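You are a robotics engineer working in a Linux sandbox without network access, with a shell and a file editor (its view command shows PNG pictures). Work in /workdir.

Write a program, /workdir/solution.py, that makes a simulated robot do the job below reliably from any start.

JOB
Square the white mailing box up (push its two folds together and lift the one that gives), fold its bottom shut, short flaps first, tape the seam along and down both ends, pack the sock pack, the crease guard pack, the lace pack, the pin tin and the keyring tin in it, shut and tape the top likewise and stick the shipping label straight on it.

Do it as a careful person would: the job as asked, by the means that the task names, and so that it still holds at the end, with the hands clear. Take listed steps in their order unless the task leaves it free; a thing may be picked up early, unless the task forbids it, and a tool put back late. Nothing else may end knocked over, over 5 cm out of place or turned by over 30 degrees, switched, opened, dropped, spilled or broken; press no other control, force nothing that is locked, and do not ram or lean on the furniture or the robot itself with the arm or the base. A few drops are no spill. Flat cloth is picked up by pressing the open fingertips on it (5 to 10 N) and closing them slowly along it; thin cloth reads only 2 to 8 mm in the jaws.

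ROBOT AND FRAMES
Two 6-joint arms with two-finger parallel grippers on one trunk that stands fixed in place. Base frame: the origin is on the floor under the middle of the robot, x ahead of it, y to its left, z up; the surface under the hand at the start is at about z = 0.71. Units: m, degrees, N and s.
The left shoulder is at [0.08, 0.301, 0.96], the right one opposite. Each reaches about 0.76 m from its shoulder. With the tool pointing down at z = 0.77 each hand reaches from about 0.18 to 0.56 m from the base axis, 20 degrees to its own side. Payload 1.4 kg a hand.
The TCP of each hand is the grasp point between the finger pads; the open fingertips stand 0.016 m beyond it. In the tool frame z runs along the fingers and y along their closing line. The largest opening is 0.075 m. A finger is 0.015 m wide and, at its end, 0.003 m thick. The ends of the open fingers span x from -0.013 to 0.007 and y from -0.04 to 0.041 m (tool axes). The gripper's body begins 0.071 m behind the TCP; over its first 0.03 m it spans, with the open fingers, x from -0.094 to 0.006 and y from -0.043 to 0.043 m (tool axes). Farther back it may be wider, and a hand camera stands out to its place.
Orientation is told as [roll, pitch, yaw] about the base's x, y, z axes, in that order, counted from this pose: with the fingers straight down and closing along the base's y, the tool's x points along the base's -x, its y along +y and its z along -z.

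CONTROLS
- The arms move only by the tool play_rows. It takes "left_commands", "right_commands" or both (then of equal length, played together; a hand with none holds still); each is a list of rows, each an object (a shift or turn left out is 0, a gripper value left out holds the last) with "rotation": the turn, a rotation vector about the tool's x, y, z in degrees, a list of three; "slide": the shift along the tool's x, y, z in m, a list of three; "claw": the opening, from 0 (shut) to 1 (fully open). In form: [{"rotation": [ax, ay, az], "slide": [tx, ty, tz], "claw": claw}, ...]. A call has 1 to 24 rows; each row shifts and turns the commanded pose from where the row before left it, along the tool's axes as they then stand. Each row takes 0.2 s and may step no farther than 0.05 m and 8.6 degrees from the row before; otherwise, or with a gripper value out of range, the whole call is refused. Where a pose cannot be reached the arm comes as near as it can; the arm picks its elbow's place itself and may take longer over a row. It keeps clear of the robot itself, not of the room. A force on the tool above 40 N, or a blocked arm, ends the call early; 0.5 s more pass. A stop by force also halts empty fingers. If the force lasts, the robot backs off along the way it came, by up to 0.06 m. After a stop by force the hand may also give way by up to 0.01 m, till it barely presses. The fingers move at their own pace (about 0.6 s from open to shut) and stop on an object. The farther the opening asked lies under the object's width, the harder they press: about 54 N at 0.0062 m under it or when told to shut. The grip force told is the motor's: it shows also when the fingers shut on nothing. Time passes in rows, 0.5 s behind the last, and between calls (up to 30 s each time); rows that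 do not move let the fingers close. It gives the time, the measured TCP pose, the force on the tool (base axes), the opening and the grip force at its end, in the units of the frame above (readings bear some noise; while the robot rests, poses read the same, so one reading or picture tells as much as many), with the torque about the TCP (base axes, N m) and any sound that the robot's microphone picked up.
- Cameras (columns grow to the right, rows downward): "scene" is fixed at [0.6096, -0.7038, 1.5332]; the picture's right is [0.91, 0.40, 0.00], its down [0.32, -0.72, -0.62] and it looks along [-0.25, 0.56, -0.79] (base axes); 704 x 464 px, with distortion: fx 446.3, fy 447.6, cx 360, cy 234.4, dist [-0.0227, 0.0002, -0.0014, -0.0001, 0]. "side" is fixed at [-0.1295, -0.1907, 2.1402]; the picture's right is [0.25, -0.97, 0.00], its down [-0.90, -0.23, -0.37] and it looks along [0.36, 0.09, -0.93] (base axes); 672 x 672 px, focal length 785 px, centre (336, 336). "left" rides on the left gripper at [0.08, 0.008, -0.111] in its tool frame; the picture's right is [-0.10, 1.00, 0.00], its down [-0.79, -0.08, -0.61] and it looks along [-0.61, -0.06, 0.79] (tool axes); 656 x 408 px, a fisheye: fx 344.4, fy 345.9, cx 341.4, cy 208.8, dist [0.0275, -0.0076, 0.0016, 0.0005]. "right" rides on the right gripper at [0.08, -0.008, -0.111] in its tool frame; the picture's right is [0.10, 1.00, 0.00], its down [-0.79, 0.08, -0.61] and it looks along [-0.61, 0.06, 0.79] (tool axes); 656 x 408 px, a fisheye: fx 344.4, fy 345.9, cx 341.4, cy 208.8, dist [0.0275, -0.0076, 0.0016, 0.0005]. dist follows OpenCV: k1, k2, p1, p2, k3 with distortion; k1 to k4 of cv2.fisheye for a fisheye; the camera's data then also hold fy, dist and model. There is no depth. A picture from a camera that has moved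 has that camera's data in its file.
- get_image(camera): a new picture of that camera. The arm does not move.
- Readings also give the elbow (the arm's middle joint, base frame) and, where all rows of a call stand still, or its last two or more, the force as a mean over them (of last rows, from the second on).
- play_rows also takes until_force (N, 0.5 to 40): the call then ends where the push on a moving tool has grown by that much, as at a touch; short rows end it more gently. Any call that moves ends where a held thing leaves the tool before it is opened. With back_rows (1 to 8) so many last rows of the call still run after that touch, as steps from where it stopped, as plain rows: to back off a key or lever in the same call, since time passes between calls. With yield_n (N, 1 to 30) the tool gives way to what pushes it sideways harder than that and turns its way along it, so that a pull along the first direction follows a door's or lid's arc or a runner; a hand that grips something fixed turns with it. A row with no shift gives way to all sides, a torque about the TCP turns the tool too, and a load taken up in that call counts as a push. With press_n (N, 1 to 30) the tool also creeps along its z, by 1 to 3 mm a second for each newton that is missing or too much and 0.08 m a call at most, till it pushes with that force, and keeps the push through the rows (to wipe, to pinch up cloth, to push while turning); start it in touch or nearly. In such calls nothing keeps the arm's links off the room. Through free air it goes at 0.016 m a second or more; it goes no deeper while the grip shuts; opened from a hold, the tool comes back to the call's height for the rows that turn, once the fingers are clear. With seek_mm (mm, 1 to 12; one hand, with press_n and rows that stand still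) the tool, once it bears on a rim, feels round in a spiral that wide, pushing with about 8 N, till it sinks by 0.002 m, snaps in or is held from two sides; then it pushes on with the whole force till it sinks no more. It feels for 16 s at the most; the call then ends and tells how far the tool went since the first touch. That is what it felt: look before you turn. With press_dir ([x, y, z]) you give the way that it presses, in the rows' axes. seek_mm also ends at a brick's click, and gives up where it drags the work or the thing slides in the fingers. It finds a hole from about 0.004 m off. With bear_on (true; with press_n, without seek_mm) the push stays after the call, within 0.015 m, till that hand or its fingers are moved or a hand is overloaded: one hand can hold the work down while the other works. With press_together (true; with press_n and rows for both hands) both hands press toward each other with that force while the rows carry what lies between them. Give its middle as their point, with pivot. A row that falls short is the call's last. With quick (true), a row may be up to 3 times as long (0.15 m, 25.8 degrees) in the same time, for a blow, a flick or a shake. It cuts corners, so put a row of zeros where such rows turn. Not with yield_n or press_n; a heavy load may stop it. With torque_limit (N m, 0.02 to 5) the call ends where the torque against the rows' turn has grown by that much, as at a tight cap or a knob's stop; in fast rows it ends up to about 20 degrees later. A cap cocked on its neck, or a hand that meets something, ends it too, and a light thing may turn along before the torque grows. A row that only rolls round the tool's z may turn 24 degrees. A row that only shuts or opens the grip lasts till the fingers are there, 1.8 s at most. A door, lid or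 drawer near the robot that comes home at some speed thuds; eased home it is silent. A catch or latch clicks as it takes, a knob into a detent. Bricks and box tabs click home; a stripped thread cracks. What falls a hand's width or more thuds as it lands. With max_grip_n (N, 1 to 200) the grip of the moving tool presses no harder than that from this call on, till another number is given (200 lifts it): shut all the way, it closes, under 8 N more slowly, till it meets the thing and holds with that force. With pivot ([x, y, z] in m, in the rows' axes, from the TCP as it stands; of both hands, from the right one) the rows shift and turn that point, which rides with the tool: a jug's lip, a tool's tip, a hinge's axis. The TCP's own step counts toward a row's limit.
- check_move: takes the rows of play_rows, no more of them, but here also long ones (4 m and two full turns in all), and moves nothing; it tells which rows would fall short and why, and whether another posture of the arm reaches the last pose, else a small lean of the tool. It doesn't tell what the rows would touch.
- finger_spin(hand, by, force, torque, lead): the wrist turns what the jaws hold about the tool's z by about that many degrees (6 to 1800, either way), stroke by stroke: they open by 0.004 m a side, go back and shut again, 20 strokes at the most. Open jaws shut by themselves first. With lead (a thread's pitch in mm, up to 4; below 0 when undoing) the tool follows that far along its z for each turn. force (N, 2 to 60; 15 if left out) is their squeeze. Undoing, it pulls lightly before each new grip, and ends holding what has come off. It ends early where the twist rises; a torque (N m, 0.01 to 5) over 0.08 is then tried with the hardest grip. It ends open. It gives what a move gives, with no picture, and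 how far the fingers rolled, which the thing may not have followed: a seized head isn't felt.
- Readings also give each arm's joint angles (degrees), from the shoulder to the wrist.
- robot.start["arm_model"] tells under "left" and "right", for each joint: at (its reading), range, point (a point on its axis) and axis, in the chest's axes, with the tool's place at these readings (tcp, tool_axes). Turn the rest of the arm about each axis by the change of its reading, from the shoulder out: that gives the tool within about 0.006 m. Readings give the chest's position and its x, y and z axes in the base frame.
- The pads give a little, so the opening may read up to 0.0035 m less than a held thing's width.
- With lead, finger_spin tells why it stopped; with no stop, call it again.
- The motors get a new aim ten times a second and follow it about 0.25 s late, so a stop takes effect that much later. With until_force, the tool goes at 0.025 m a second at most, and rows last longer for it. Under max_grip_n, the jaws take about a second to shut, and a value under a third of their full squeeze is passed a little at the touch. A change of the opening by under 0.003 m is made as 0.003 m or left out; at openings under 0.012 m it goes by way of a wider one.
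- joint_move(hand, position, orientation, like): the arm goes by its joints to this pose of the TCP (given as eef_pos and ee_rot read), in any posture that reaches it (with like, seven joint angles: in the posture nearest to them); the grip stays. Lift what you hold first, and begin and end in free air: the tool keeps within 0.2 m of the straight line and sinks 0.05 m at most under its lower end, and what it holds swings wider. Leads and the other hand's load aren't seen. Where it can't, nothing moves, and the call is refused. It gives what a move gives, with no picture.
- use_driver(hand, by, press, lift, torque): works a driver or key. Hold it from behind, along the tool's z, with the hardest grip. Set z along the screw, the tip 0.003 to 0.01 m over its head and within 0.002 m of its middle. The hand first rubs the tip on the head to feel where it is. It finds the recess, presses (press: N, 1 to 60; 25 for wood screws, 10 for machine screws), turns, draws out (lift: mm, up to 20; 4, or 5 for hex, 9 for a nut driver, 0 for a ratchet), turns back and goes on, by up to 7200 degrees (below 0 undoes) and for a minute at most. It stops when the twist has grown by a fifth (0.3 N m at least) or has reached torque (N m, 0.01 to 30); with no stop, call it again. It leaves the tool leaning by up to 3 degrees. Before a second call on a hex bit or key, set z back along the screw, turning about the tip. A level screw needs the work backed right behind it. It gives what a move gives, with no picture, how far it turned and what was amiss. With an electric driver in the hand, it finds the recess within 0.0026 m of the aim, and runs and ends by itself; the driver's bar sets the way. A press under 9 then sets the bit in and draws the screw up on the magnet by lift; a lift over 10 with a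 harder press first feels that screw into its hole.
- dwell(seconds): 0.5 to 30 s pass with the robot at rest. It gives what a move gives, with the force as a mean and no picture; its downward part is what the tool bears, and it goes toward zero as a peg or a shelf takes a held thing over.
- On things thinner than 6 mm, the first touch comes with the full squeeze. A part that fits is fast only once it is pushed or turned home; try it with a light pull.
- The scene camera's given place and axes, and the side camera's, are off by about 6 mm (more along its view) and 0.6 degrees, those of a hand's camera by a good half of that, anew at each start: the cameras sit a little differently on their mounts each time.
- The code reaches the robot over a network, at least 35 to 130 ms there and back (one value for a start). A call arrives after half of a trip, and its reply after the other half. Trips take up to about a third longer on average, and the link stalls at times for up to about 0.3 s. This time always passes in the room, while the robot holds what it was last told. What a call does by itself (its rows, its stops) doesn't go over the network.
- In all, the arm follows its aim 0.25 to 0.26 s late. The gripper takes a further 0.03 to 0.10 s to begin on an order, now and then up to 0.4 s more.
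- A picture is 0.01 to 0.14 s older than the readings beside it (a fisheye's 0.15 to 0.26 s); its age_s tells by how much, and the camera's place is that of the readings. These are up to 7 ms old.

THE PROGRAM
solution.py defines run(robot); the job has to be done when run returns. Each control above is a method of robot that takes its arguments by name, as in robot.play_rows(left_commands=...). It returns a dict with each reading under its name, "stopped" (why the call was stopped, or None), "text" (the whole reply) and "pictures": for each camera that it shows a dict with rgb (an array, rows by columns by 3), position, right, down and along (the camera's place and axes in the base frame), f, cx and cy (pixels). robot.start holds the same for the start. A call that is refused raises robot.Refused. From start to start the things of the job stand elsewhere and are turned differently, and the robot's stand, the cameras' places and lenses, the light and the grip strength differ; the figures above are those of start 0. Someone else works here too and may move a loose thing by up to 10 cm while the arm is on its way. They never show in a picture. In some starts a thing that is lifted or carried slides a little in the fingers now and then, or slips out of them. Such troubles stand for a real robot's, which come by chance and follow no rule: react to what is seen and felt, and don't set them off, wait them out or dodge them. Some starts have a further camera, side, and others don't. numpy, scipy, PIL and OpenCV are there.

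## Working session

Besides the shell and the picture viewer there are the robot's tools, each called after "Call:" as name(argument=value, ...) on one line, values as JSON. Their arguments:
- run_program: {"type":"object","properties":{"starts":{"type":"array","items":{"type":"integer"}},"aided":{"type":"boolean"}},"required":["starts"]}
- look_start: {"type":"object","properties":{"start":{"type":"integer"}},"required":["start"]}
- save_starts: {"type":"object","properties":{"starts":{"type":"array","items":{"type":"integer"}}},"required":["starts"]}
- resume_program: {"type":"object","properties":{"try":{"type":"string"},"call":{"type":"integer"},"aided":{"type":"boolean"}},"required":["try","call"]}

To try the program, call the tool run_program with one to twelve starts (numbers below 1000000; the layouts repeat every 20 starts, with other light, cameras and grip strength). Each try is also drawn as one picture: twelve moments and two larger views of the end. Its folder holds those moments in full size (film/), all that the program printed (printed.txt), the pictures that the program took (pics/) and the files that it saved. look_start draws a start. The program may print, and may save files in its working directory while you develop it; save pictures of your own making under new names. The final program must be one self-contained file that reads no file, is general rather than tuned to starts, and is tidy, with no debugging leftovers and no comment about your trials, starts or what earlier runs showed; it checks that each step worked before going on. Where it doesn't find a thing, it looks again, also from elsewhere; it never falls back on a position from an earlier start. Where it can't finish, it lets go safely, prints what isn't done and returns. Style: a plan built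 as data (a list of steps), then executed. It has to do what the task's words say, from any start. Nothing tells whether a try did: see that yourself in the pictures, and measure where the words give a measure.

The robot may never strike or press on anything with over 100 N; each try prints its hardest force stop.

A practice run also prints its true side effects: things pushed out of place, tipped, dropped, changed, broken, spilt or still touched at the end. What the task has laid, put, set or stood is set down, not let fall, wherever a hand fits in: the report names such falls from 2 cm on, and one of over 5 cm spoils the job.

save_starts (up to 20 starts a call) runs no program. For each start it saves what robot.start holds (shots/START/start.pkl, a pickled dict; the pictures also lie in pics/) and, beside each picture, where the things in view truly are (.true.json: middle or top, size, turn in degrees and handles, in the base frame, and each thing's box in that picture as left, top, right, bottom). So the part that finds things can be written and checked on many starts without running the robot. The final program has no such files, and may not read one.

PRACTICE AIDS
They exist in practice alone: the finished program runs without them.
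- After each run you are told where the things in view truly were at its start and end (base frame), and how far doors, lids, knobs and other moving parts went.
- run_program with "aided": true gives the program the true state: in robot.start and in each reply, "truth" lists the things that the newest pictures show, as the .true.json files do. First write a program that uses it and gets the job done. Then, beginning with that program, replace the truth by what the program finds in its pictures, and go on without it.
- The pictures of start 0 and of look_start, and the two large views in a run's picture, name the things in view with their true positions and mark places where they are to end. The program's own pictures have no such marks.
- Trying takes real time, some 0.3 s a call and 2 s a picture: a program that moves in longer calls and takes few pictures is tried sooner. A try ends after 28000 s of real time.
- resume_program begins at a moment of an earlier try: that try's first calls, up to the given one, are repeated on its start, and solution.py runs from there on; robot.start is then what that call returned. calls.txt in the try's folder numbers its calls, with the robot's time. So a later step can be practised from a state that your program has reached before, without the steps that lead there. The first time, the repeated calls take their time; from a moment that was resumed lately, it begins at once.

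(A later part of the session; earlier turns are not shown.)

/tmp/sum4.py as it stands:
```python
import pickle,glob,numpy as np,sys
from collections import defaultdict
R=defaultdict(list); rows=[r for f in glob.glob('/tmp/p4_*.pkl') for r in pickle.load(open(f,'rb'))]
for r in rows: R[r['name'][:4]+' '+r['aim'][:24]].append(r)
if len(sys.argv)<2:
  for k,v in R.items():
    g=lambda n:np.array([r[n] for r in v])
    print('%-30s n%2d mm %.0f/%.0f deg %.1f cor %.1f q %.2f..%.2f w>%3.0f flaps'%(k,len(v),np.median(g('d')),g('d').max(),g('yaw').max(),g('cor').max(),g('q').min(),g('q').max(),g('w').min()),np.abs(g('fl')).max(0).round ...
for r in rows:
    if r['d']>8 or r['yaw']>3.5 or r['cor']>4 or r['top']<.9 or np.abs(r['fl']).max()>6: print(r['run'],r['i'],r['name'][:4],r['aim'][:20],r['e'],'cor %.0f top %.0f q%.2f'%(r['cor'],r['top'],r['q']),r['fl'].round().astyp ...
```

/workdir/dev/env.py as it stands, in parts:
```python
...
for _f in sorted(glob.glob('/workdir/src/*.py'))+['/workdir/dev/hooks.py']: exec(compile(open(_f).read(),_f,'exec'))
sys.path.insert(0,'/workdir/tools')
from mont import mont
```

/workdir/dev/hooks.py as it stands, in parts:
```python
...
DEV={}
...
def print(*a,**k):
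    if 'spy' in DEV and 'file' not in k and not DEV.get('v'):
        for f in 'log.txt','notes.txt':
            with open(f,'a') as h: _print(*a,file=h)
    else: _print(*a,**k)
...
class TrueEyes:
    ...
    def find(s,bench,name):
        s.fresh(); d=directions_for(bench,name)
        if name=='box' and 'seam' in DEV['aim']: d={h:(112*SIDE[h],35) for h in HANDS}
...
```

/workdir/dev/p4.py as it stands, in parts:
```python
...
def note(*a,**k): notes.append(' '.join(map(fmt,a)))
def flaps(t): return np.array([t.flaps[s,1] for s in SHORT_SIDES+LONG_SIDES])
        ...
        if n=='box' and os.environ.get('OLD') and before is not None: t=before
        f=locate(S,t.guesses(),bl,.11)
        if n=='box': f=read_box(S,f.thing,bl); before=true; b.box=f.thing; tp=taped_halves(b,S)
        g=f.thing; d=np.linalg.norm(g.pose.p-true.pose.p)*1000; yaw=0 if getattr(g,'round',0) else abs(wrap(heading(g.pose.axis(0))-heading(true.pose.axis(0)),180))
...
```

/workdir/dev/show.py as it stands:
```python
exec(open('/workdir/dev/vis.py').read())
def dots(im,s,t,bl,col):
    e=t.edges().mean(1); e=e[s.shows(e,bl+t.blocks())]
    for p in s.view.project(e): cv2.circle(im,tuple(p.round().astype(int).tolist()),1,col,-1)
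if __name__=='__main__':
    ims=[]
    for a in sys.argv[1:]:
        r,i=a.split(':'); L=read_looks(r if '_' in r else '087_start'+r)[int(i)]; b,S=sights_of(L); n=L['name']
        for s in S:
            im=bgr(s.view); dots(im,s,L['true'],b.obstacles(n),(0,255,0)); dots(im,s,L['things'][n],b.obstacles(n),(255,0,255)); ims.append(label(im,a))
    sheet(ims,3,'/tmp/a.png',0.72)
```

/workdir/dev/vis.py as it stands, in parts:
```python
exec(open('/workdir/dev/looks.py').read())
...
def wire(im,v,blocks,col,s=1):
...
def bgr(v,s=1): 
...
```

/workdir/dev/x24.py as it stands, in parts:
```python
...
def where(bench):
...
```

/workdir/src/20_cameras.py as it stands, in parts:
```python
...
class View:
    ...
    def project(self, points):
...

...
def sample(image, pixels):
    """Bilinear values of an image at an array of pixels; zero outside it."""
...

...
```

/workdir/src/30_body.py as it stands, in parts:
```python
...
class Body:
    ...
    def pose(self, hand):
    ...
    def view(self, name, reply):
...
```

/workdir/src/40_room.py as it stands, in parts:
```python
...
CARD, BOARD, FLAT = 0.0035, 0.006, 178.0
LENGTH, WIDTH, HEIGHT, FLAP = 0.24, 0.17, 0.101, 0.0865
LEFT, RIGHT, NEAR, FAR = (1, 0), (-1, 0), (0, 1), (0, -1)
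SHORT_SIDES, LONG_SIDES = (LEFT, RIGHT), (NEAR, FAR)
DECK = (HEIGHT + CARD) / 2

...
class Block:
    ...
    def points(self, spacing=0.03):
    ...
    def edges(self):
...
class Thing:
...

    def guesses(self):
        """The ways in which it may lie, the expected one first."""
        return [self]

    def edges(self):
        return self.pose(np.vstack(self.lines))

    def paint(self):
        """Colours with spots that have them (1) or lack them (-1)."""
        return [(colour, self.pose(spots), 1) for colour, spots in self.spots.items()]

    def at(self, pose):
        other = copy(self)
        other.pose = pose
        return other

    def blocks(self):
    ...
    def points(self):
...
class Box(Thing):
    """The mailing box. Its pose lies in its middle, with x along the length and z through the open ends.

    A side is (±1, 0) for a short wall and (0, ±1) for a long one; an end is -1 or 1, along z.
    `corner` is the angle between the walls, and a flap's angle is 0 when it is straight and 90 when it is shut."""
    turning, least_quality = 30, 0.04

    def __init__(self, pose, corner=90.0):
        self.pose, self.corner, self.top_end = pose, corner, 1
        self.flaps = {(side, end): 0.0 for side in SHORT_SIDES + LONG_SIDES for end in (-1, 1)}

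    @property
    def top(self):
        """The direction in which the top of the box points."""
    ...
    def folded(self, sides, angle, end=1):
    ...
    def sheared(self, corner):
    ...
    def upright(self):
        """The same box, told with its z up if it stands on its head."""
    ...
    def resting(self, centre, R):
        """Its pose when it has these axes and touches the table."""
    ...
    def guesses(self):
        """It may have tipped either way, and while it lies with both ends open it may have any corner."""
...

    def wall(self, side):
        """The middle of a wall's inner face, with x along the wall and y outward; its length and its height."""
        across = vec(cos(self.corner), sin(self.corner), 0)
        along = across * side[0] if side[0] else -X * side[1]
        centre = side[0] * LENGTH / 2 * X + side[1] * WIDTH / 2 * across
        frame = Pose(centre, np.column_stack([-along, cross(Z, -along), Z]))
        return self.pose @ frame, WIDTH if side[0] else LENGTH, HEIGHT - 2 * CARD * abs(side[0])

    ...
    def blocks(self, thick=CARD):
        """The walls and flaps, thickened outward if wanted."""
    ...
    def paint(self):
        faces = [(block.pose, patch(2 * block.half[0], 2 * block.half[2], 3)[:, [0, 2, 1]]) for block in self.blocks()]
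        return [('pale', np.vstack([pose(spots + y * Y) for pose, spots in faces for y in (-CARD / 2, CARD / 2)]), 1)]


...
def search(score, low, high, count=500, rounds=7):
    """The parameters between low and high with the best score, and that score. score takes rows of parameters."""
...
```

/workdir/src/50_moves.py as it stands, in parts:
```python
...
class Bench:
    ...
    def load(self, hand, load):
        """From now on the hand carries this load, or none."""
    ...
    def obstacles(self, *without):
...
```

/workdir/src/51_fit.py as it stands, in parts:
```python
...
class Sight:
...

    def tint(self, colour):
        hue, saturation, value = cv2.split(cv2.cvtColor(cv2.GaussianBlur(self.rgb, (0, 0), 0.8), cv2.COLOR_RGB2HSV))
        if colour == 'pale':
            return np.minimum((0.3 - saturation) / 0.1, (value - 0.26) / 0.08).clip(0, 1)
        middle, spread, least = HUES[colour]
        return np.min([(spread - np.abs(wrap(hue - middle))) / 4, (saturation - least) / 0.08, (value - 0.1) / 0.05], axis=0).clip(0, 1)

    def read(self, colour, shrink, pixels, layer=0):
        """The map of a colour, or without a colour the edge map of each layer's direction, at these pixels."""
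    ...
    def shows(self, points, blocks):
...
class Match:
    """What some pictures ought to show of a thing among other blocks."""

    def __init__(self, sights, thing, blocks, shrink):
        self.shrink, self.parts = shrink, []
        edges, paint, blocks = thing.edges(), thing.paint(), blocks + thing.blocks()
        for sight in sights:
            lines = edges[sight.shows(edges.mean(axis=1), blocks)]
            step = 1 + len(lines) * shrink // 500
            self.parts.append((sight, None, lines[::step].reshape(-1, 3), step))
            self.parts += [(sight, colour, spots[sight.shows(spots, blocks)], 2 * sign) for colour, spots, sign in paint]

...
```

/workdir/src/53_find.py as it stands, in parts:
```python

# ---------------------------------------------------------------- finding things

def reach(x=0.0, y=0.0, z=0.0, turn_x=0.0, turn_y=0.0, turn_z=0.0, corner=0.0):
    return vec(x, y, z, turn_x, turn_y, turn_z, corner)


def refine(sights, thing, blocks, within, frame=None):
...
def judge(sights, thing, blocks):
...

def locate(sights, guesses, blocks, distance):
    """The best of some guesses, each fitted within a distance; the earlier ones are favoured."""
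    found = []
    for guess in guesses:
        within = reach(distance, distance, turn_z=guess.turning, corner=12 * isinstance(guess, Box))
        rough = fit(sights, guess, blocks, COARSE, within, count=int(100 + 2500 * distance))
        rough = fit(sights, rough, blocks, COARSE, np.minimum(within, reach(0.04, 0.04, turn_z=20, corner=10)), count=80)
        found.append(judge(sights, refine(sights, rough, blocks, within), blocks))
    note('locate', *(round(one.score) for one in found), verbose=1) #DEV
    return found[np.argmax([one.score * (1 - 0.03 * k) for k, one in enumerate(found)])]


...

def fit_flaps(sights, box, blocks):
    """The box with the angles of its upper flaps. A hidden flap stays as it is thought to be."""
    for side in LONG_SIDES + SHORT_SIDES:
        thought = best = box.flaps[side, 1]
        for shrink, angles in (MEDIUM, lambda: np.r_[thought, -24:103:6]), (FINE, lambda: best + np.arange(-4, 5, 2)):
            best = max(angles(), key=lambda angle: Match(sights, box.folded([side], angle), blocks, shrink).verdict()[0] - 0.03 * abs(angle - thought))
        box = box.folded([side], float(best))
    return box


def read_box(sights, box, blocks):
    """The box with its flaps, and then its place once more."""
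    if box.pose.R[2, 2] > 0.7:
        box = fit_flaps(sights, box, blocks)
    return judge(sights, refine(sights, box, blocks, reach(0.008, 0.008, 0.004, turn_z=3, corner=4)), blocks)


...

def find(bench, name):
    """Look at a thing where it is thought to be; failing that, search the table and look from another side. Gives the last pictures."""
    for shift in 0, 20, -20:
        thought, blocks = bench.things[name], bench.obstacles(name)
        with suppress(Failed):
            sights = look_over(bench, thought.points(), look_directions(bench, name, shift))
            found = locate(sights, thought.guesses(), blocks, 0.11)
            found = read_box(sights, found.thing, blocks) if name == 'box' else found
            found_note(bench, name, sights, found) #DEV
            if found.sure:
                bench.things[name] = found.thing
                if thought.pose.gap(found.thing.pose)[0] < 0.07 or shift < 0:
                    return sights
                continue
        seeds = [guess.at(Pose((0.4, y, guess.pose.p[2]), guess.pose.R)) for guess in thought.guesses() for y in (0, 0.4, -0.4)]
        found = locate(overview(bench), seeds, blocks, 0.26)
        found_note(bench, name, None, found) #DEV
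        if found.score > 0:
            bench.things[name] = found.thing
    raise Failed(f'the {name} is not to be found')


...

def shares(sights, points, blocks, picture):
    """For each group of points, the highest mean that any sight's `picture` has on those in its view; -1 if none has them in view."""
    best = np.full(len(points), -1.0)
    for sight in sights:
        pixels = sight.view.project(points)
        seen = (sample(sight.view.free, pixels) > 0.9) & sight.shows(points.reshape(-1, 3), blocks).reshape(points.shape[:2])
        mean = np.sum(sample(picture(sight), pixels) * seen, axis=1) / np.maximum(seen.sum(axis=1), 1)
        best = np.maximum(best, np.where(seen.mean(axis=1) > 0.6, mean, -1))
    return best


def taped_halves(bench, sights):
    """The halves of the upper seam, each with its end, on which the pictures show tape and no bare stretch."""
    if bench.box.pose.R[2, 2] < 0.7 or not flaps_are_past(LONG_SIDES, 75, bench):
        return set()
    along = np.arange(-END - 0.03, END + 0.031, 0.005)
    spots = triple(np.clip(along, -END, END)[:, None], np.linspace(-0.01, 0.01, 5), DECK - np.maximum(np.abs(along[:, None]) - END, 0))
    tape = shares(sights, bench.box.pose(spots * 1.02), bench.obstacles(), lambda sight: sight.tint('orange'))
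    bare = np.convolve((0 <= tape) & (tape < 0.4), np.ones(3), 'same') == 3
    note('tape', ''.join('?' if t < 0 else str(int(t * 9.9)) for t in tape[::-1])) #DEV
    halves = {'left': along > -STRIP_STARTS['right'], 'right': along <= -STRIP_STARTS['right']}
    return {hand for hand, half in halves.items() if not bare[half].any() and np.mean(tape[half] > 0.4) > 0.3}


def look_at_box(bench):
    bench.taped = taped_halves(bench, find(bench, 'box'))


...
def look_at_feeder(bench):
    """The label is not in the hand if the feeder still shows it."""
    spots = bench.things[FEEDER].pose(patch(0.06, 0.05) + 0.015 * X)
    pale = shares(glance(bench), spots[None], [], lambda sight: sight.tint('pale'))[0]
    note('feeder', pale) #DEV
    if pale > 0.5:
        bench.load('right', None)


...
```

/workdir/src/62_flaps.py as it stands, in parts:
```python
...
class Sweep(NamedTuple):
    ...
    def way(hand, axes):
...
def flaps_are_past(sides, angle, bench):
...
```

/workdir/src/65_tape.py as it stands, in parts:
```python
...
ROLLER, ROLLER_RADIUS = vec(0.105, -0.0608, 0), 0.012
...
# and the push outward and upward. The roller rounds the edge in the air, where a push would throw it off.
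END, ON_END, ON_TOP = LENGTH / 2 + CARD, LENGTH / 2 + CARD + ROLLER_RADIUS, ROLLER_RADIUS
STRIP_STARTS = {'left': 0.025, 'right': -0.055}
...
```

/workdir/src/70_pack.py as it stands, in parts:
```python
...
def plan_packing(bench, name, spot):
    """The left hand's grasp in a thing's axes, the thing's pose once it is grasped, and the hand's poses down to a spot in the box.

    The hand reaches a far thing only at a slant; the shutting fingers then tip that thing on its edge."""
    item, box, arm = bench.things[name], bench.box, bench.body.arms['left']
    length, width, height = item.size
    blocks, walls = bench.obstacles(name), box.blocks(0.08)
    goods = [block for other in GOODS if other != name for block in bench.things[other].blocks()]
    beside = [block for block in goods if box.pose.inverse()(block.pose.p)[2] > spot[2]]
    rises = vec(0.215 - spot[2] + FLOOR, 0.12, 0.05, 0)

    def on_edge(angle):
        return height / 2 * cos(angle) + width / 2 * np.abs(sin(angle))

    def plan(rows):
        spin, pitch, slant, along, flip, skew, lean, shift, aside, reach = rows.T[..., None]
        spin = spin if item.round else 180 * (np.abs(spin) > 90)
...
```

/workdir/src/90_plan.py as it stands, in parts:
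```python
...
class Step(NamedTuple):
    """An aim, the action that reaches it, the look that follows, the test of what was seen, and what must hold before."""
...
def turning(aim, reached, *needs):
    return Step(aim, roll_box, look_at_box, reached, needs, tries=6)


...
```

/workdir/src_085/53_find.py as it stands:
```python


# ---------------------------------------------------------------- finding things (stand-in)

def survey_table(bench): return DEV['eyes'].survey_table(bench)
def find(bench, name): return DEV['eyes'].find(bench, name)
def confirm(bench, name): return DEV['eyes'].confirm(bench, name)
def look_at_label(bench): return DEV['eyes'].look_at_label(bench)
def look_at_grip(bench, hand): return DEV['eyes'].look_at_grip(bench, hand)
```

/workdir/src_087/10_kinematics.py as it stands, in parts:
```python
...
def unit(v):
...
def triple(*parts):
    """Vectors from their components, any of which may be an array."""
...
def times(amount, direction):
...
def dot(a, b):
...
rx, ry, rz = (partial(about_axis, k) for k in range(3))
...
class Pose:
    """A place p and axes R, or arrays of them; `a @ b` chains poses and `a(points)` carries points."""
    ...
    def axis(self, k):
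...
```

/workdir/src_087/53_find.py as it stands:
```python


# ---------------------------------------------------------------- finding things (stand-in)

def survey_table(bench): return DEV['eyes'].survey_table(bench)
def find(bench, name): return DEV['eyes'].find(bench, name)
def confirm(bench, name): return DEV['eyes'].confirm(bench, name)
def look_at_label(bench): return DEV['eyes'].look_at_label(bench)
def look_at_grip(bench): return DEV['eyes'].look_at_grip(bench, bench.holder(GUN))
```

View /tmp/a.png

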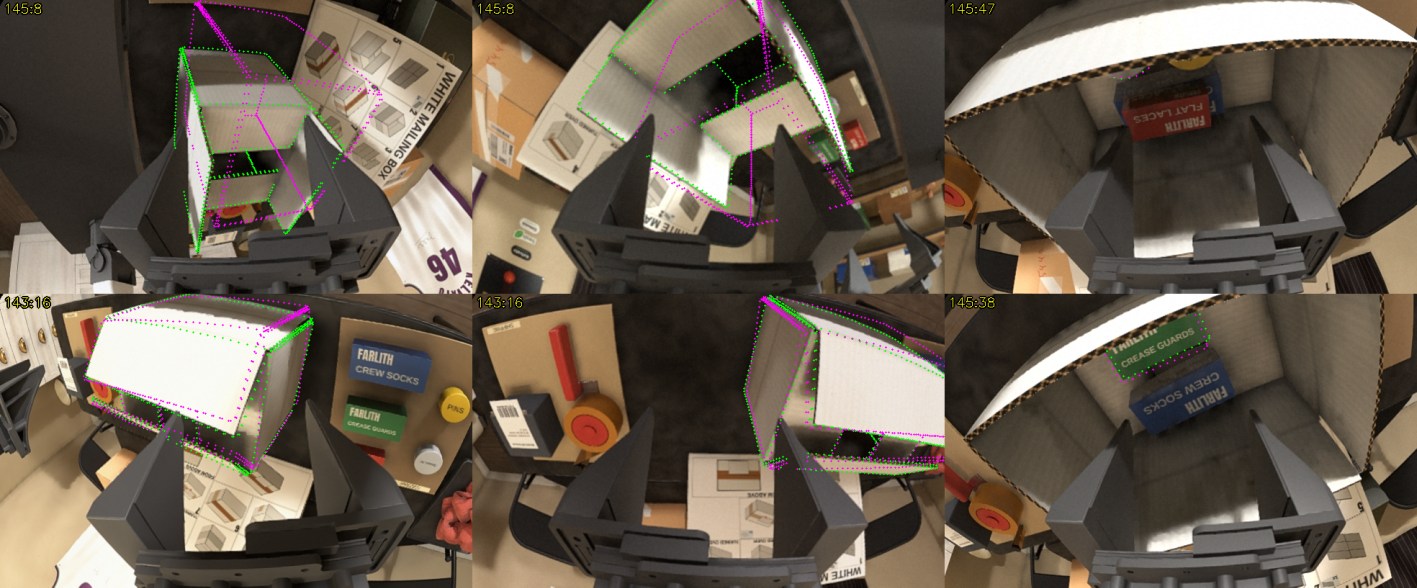

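```bash
cd /workdir; cat > tools/sub.py <<'E'
def sub(p,a,b,n=1):
    p=p if '/' in p else __import__('glob').glob('/workdir/src/%s*'%p)[0]
    s=open(p).read(); assert s.count(a)==n,(p,a,s.count(a)); open(p,'w').write(s.replace(a,b))
E
python3 - <<'E'
import sys; sys.path.insert(0,'/workdir/tools')
from sub import sub
sub('40','turning, least_quality = 30, 0.04','turning, least_quality = 50, 0.04')
sub('40',"return [('pale', np.vstack","return [('card', np.vstack")
sub('51','''        if colour == 'pale':
''','''        if colour == 'card':
            return np.maximum(self.tint('pale'), self.tint('orange')) - 0.5
        if colour == 'pale':
''')
sub('51','''    def tint(self, colour):
''','''    def tint(self, colour):
        """How much each pixel has of a colour. Card may bear tape, and since much else is pale too, only its lack tells something."""
''')
sub('53','''def locate(sights, guesses, blocks, distance):
    """The best of some guesses, each fitted within a distance; the earlier ones are favoured."""''','''def locate(sights, guesses, blocks, distance, read=judge):
    """The best of some guesses, each fitted within a distance; the earlier ones are favoured."""''')
sub('53','found.append(judge(sights, refine(sights, rough, blocks, within), blocks))','found.append(read(sights, refine(sights, rough, blocks, within), blocks))')
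sub('53','one.score * (1 - 0.03 * k) for k','one.score * (1 - 0.15 * (k > 0) - 0.02 * k) for k')
sub('53','''            found = locate(sights, thought.guesses(), blocks, 0.11)
            found = read_box(sights, found.thing, blocks) if name == 'box' else found
''','''            found = locate(sights, thought.guesses(), blocks, 0.11, read_box if name == 'box' else judge)
''')
sub('53','''    """The box with its flaps, and then its place once more."""
    if box.pose.R[2, 2] > 0.7:
        box = fit_flaps(sights, box, blocks)
''','''    """The box with its flaps, which are shut if tape lies on the seam, and then its place once more."""
    if box.pose.R[2, 2] > 0.7:
        shut = box.folded(SHORT_SIDES + LONG_SIDES, 90.0)
        taped = box.flaps[FAR, 1] > 40 and np.sum(tape_along(sights, shut, blocks)[np.abs(SEAM) < END] > 0.7) > 8
        box = shut if taped else fit_flaps(sights, box, blocks)
''')
s=open('/workdir/src/53_find.py').read()
a=s.index('def shares'); b=s.index('def look_at_box'); s=s[:a]+'''def taped_halves(bench, sights):
    """The halves of the upper seam, each with its end, on which the pictures show tape and no bare stretch."""
    if bench.box.pose.R[2, 2] < 0.7 or not flaps_are_past(LONG_SIDES, 75, bench):
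        return set()
    tape = tape_along(sights, bench.box, bench.obstacles('box'))
    bare = np.convolve((0 <= tape) & (tape < 0.4), np.ones(3), 'same') == 3
    note('tape', ''.join('?' if t < 0 else str(int(t * 9.9)) for t in tape[::-1])) #DEV
    halves = {'left': SEAM > -STRIP_STARTS['right'], 'right': SEAM <= -STRIP_STARTS['right']}
    return {hand for hand, half in halves.items() if not bare[half].any() and np.mean(tape[half] > 0.4) > 0.3}


'''+s[b:]
a=s.index('def fit_flaps'); s=s[:a]+'''def shares(sights, points, blocks, picture):
    """For each group of points, the highest mean that any sight's `picture` has on those in its view; -1 if none has them in view."""
    best = np.full(len(points), -1.0)
    for sight in sights:
        pixels = sight.view.project(points)
        seen = (sample(sight.view.free, pixels) > 0.9) & sight.shows(points.reshape(-1, 3), blocks).reshape(points.shape[:2])
        mean = np.sum(sample(picture(sight), pixels) * seen, axis=1) / np.maximum(seen.sum(axis=1), 1)
        best = np.maximum(best, np.where(seen.mean(axis=1) > 0.6, mean, -1))
    return best


def tape_along(sights, box, blocks):
    """How much tape shows at the places of SEAM, which runs on down both ends."""
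    spots = triple(np.clip(SEAM, -END, END)[:, None], np.linspace(-0.01, 0.01, 5), DECK - np.maximum(np.abs(SEAM[:, None]) - END, 0))
    return shares(sights, box.pose(spots * 1.02), blocks + box.blocks(), lambda sight: sight.tint('orange'))


'''+s[a:]
s=s.replace('''finding things

''','''finding things

SEAM = np.arange(-END - 0.03, END + 0.031, 0.005)


''',1)
open('/workdir/src/53_find.py','w').write(s)
sub('40','DECK = (HEIGHT + CARD) / 2','DECK, END = (HEIGHT + CARD) / 2, LENGTH / 2 + CARD')
sub('65','END, ON_END, ON_TOP = LENGTH / 2 + CARD, LENGTH / 2 + CARD + ROLLER_RADIUS, ROLLER_RADIUS','ON_END, ON_TOP = END + ROLLER_RADIUS, ROLLER_RADIUS')
sub('/workdir/dev/p4.py',"f=locate(S,t.guesses(),bl,.11)","f=locate(S,t.guesses(),bl,.11,read_box if n=='box' else judge)")
sub('/workdir/dev/p4.py',"f=read_box(S,f.thing,bl); before","before")
E
rm -f /tmp/p4_*; time (python3 dev/p4.py '^box' 087_start140 087_start143 087_start145 087_start147 > /tmp/o1 2>&1 &  python3 dev/p4.py '^box' 087_start149 087_start152 087_start157 087_start158 > /tmp/o2 2>&1; wait); cat /tmp/o1 /tmp/o2 | tail; python3 /tmp/sum4.py
python3 - <<'E'
import pickle,glob
for r in [r for f in glob.glob('/tmp/p4_*.pkl') for r in pickle.load(open(f,'rb'))]:
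    t=[n for n in r['notes'] if n.startswith('tape')]
    if t: print(r['run'],r['aim'][9:14],t[0][5:],*[h[0] for h in sorted(r['tp'])])
E
```

```text
box draw the flat box to the   n 9 mm 4/5 deg 0.4 cor 1.0 q 0.32..0.41 w>389 flaps [0 0 0 0] 6.1s
box square the box up          n10 mm 3/5 deg 0.8 cor 0.7 q 0.22..0.35 w>419 flaps [1 0 1 0] 6.1s
box turn the box bottom up     n 8 mm 2/4 deg 0.8 cor 0.9 q 0.03..0.11 w>849 flaps [2 2 2 0] 3.3s
box fold the short bottom fl   n 7 mm 3/115 deg 62.4 cor 7.0 q -0.05..0.15 w>598 flaps [51 99 11 17] 3.3s
box fold the long bottom fla   n 7 mm 2/3 deg 0.5 cor 0.8 q 0.04..0.12 w>717 flaps [ 7  9  3 19] 3.4s
box tape the left half of th   n11 mm 5/67 deg 7.9 cor 8.1 q 0.07..0.22 w>284 flaps [46 64 12 35] 1.6s
box tape the right half of t   n 9 mm 5/62 deg 1.7 cor 2.3 q 0.06..0.15 w>404 flaps [2 4 0 0] 1.4s
box tip the box on its side    n 5 mm 3/3 deg 0.6 cor 0.9 q 0.26..0.34 w>346 flaps [1 2 0 0] 5.1s
box turn the box top up        n 5 mm 2/4 deg 0.7 cor 0.4 q 0.12..0.23 w>734 flaps [1 0 1 2] 3.3s
box fold the short top flaps   n 5 mm 2/3 deg 0.2 cor 0.3 q 0.13..0.19 w>642 flaps [3 2 1 2] 3.3s
box tuck the far flap over t   n 5 mm 2/4 deg 0.3 cor 0.6 q 0.11..0.18 w>545 flaps [ 2  2  1 75] 3.3s
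box fold the long top flaps    n 7 mm 2/4 deg 0.5 cor 1.4 q 0.07..0.19 w>499 flaps [ 7  4  1 55] 3.3s
box stick the label on         n 4 mm 4/6 deg 0.5 cor 1.2 q 0.07..0.15 w>415 flaps [1 0 0 0] 1.5s
box set the box on the work    n21 mm 3/61 deg 2.4 cor 1.6 q 0.01..0.19 w>293 flaps [ 5  4  1 72] 3.3s
140 49 box tuck the far flap ov   -0   -1  -1   0.0 cor 1 top 1 q0.16 [ 0  0  0 75] [91 82  1 27] locate 89 -31 -57
143 16 box fold the long bottom   -2   -0  -1   0.1 cor 0 top 1 q0.04 [ 2  7 -1 19] [90 91 53 53] locate 25 -26 7
143 20 box tape the left half o    8   -2   3  -7.9 cor 8 top 1 q0.07 [-46 -64 -12  35] [90 90 52 53] locate 19 18 -25
143 22 box set the box on the w  -46    2 -38  -2.4 cor 0 top -0 q0.02 [0 0 0 2] [90 90 53 51] locate -21 7 -9
143 24 box set the box on the w   42   -0 -43   0.2 cor 2 top 0 q0.03 [0 0 0 0] [90 90 53 51] locate -13 -21 17
145 8 box fold the short botto  115    8  -1  62.4 cor 7 top 1 q-0.05 [-51 -99  11 -17] [91 95 -1 -1] locate -31 -72 -73
145 18 box tape the left half o   52    1 -43  -0.4 cor 5 top -0 q0.11 [0 0 0 0] [92 94 90 90] locate 46 22 59
145 51 box tuck the far flap ov    2   -4   1  -0.3 cor 0 top 1 q0.15 [-1 -2 -1 71] [91 82  1 27] locate 89 -51 -21
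145 59 box set the box on the w    0   -3   1  -0.1 cor 0 top 1 q0.17 [-1 -1  1 71] [91 83  7 31] locate 81 -46 -39
145 61 box set the box on the w    0   -2   1   0.1 cor 0 top 1 q0.13 [-1 -2  1 72] [91 83  7 30] locate 68 -55 -29
145 63 box set the box on the w    1   -2   0   0.1 cor 0 top 1 q0.13 [-1 -2  1 72] [91 83  7 30] locate 71 -54 -55
145 65 box set the box on the w    0   -4   1   0.1 cor 0 top 1 q0.13 [-1  0  1 70] [91 83  7 30] locate 71 -80 -58
145 67 box fold the long top fl    2   -3  -1   0.5 cor 0 top 1 q0.09 [ 7 -2  0 55] [91 84 12 37] locate 49 -68 -104
145 69 box set the box on the w    1   -3   0   0.3 cor 0 top 1 q0.07 [-3 -2  0 69] [91 84 12 37] locate 33 -53 -49
157 10 box fold the long bottom    0   -0   1  -0.0 cor 0 top 1 q0.04 [ 7  8 -1 -1] [91 90 53 53] locate 34 -108 -27
157 12 box set the box on the w   -1   -1   1   0.1 cor 1 top 1 q0.14 [-5  4  1 21] [91 90 53 53] locate 108 -71 14
158 10 box fold the long bottom   -1   -1   0   0.2 cor 0 top 1 q0.06 [ 7  9 -3 19] [91 91 53 53] locate 44 -110 -51
158 22 box tape the right half    46  -14 -40  -1.1 cor 2 top 0 q0.13 [0 0 0 0] [91 90 90 90] locate 41 40 68
158 49 box tuck the far flap ov   -1    0   1   0.2 cor 0 top 1 q0.16 [-2 -1  0 71] [90 81  1 27] locate 90 -50 -1
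158 57 box fold the long top fl   -1   -2   2   0.0 cor 1 top 1 q0.18 [ 0  0 -1 19] [90 88 53 53] locate 111 -47 -74
158 59 box set the box on the w   -2    1   2   0.2 cor 1 top 1 q0.19 [-4  0  0 21] [90 88 52 53] locate 105 -15 -37
140 left  ??????89999999999999999998100000000000000000000000000010000000 l
140 right 999999999999999999?9999999999999999999999999999999999999?????? l r
140 left  99999998999999999999999999948999999990000000000000000000000000 l
140 right 99999999999999999999999999500000000000059999999999999995?????? l
140  labe 99996999999999999999999999400000000000599999999999999999999999 l
145 right 99999989999999999999999999999999999999999999999999999640?000?? l
149 left  ??????06999999999999999999900000000000000000000000000020000000 l
149 right 999999999999999999999999999999999999999999999999999997000????? l
149 left  ??????89999999999999999999400000000000000000000000000000000000 l
149 right 99999939999999999999999999999999999999999999999999999999999999 l r
149  labe 14679999999999999999999999999999999999999999999999999999999999 l r
152 left  99999989999999999999999999300000000000000000000000000000000000 l
157 left  99999999999999999999999999000000000000000000000000000000000000 l
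157 right 999999999999999999999999999999999999999999999999999999500????? l r
157 left  99999999999999999999999999000000000000000000000000000000000000 l
157 right 99999979999999999999999999999999999999999999999999999997?????? l r
157  labe 99999999999999999999777777777777777777777999999999999999999999 l r
158 left  55????16999999999999999999500000000000000000000000000000000000 l
158 left  99999959999999999999999999301169000000000000000000000000000000 l
158 right 99999998999999999999999999950000000000039999999999999999999999 l
158  labe 99998679999999999999877887740000000000067799999999999998999999 l
real	3m33.890s
user	6m38.120s
sys	0m0.867s
```

```bash
cd /workdir; python3 - <<'E'
import sys; sys.path.insert(0,'/workdir/tools')
from sub import sub
sub('40',"return [('card', np.vstack","return [('pale', np.vstack")
sub('51','''        if colour == 'card':
            return np.maximum(self.tint('pale'), self.tint('orange')) - 0.5
''','')
sub('51','''        """How much each pixel has of a colour. Card may bear tape, and since much else is pale too, only its lack tells something."""
''','')
sub('51','''among other blocks."""''','''among other blocks. The box is shaded too unevenly for its colour to be more than a rough guide."""''')
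sub('51','edges, paint, blocks = thing.edges(), thing.paint(), blocks + thing.blocks()','''edges, blocks = thing.edges(), blocks + thing.blocks()
        paint = [] if isinstance(thing, Box) and shrink < COARSE else thing.paint()''')
s=open('/workdir/src/40_room.py').read(); a=s.index('''    def guesses(self):
        """It may have tipped'''); b=s.index('    def wall(self')
s=s[:a]+'''    def guesses(self):
        """Standing, its flaps may be a stage behind or ahead; lying with both ends open, it may have any corner."""
        if self.top[0] > 0.7:
            others = [self.sheared(corner) for corner in (FLAT - 10, 145.0, 120.0, 95.0) if abs(corner - self.corner) > 12]
            return [self] + [box.at(box.resting(box.pose.p, box.pose.R)) for box in others]
        stages = [self.folded(SHORT_SIDES, short).folded(LONG_SIDES, long) for short, long in ((0.0, 0.0), (90.0, 0.0), (90.0, 53.0), (90.0, 90.0))]
        gaps = [sum(abs(stage.flaps[key] - angle) for key, angle in self.flaps.items()) for stage in stages]
        return [self] + [stage for stage, gap in zip(stages, gaps) if 25 < gap < 200 and self.pose.R[2, 2] > 0.7]

    def tippings(self):
        """The box as it is, and tipped over either way."""
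        tipped = sorted((self.sheared(90.0).at(self.pose @ Pose(R=rx(angle))) for angle in (90, -90)), key=lambda box: box.top @ (Z - X))
        return [self] + [box.at(box.resting(box.pose.p, box.pose.R)).upright() for box in tipped]

'''+s[b:]
open('/workdir/src/40_room.py','w').write(s)
sub('53',', distance, read=judge):',', distance):')
sub('53','found.append(read(','found.append(judge(')
sub('53','''            found = locate(sights, thought.guesses(), blocks, 0.11, read_box if name == 'box' else judge)
''','''            found = locate(sights, guesses, blocks, 0.11)
            found = read_box(sights, found.thing, blocks) if name == 'box' else found
''')
sub('53','def find(bench, name):','def find(bench, name, tipped=False):')
sub('53','''bench.obstacles(name)
        with suppress(Failed):''','''bench.obstacles(name)
        guesses = thought.tippings() if tipped else thought.guesses()
        with suppress(Failed):''')
sub('53','for guess in thought.guesses() for y','for guess in guesses for y')
sub('53','''def look_at_box(bench):
    bench.taped = taped_halves(bench, find(bench, 'box'))''','''def look_at_box(bench, tipped=False):
    bench.taped = taped_halves(bench, find(bench, 'box', tipped))''')
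sub('90','Step(aim, roll_box, look_at_box, reached','Step(aim, roll_box, partial(look_at_box, tipped=True), reached')
sub('53','''def shares(sights, points, blocks, picture):
    """For each group of points, the highest mean that any sight's `picture` has on those in its view; -1 if none has them in view."""''','''def shares(sights, points, normals, blocks, picture):
    """For each group of points on a face, the highest mean that any sight's `picture` has there; -1 if none has them well in view."""''')
sub('53','''        best = np.maximum(best, np.where(seen.mean(axis=1) > 0.6, mean, -1))''','''        facing = dot(unit(sight.view.pose.p - points[:, 0]), normals)
        best = np.maximum(best, np.where((seen.mean(axis=1) > 0.6) & (facing > 0.25), mean, -1))''')
sub('53','''    return shares(sights, box.pose(spots * 1.02), blocks''','''    normals = np.where(np.abs(SEAM[:, None]) < END, Z, times(np.sign(SEAM), box.pose.axis(0)))
    return shares(sights, box.pose(spots * 1.02), normals, blocks''')
sub('53','spots[None], [],','spots[None], Z, [],',2)
sub('/workdir/dev/p4.py',"f=locate(S,t.guesses(),bl,.11,read_box if n=='box' else judge)","f=locate(S,t.tippings() if re.search('turn|tip',L['aim']) else t.guesses(),bl,.11)")
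sub('/workdir/dev/p4.py',"if n=='box': before","if n=='box': f=read_box(S,f.thing,bl); before")
E
cat > /tmp/tp.py <<'E'
import pickle,glob
for r in [r for f in glob.glob('/tmp/p4_*.pkl') for r in pickle.load(open(f,'rb'))]:
    t=[n for n in r['notes'] if n.startswith('tape')]
    if t and (len(r['tp'])<2 and 'left' not in r['aim'] or not r['tp']): print(r['run'],r['aim'][9:14],t[0][5:],*[h[0] for h in sorted(r['tp'])])
E
rm -f /tmp/p4_*; time (python3 dev/p4.py '^box' 087_start140 087_start143 087_start145 087_start147 > /tmp/o1 2>&1 &  python3 dev/p4.py '^box' 087_start149 087_start152 087_start157 087_start158 > /tmp/o2 2>&1; wait); cat /tmp/o1 /tmp/o2 | tail; python3 /tmp/sum4.py; python3 /tmp/tp.py
```

```text
box draw the flat box to the   n 9 mm 3/5 deg 0.4 cor 1.0 q 0.33..0.41 w>429 flaps [0 0 0 0] 1.3s
box square the box up          n10 mm 2/5 deg 0.6 cor 0.8 q 0.25..0.41 w>365 flaps [1 0 1 0] 1.3s
box turn the box bottom up     n 8 mm 3/5 deg 0.6 cor 0.7 q 0.30..0.35 w>609 flaps [2 2 2 2] 2.4s
box fold the short bottom fl   n 7 mm 2/4 deg 0.4 cor 1.0 q 0.28..0.33 w>513 flaps [3 3 2 2] 2.6s
box fold the long bottom fla   n 7 mm 2/3 deg 0.3 cor 0.7 q 0.22..0.31 w>563 flaps [9 2 5 1] 2.4s
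box tape the left half of th   n11 mm 4/179 deg 8.4 cor 11.0 q -0.04..0.30 w>382 flaps [ 8 30 34 47] 1.2s
box tape the right half of t   n 9 mm 4/6 deg 1.3 cor 2.5 q 0.10..0.24 w>345 flaps [2 4 0 0] 1.1s
box tip the box on its side    n 5 mm 2/4 deg 0.8 cor 1.0 q 0.31..0.41 w>305 flaps [1 2 0 0] 1.1s
box turn the box top up        n 5 mm 2/4 deg 0.6 cor 0.3 q 0.29..0.34 w>588 flaps [1 0 1 2] 2.4s
box fold the short top flaps   n 5 mm 2/4 deg 0.5 cor 0.4 q 0.32..0.39 w>495 flaps [3 2 1 2] 2.6s
box tuck the far flap over t   n 5 mm 2/4 deg 0.4 cor 0.4 q 0.28..0.37 w>426 flaps [2 2 1 1] 2.6s
box fold the long top flaps    n 7 mm 2/11 deg 0.8 cor 1.6 q 0.16..0.35 w>387 flaps [37 39  7 55] 2.4s
box stick the label on         n 4 mm 3/6 deg 0.6 cor 1.5 q 0.12..0.19 w>380 flaps [1 0 0 0] 1.0s
box set the box on the work    n21 mm 3/31 deg 1.1 cor 3.8 q 0.02..0.36 w>364 flaps [ 6  4  2 23] 2.5s
143 20 box tape the left half o  179    1  10  -8.4 cor 11 top 1 q-0.04 [ -8 -30  34  47] [90 90 52 53] locate -33 -42 -39
143 22 box set the box on the w    9  -17  23  -1.1 cor 4 top 1 q0.02 [ 4  4 -1  2] [90 90 53 51] locate 0 -14 -9
143 24 box set the box on the w   -6    1   8  -0.1 cor 0 top 1 q0.11 [ 6  0 -1 23] [90 90 53 51] locate 49 -44 6
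145 57 box fold the long top fl   11   -4   3   0.8 cor 2 top 1 q0.16 [-37  -1  -7   5] [91 83  7 31] locate 15 26 10
145 67 box fold the long top fl    1   -3  -1   0.5 cor 0 top 1 q0.28 [ 7  0  0 55] [91 84 12 37] locate 40 19 51
158 10 box fold the long bottom   -1   -0   1   0.3 cor 1 top 1 q0.27 [ 9 -1 -5 -1] [91 91 53 53] locate 146 -11 51
158 51 box fold the long top fl   -0    0   0   0.2 cor 2 top 1 q0.24 [  0 -39   0   0] [90 83  8 32] locate 35 31 10
158 57 box fold the long top fl   -1   -2   1   0.0 cor 1 top 1 q0.30 [ 0 -1 -1 19] [90 88 53 53] locate 150 -39 -22
140 right 99999999999999999999999999500000000000059999999999999995?????? l
140  labe ??????99999999999999999999400000000000599999999999999999?????? l
143 left  11355????????????????????????????????????????????????110000?00
145 right 99999939999999999999999999999999999999999999999999999854?000?? l
149 right 999999999999999999999999999999999999999999999999999998100????? l
157 right 999999999999999999999999999999999999999999999999999999300????? l
158 right 99999998999999999999999999970000000000039999999999999999999999 l
158  labe ????7989999999999999998888600000000000067799999999999999?????? l
real	1m59.095s
user	3m43.607s
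sys	0m0.895s
```

```bash
cd /workdir; python3 dev/show.py 143:20 143:22 145:57 158:51 158:57 | tail -3; python3 - <<'E'
import cv2; im=cv2.imread('/tmp/a.png'); cv2.imwrite('/tmp/a.png',cv2.resize(im,None,fx=.85,fy=.85,interpolation=cv2.INTER_AREA))
E
```

```text
(no output)
```

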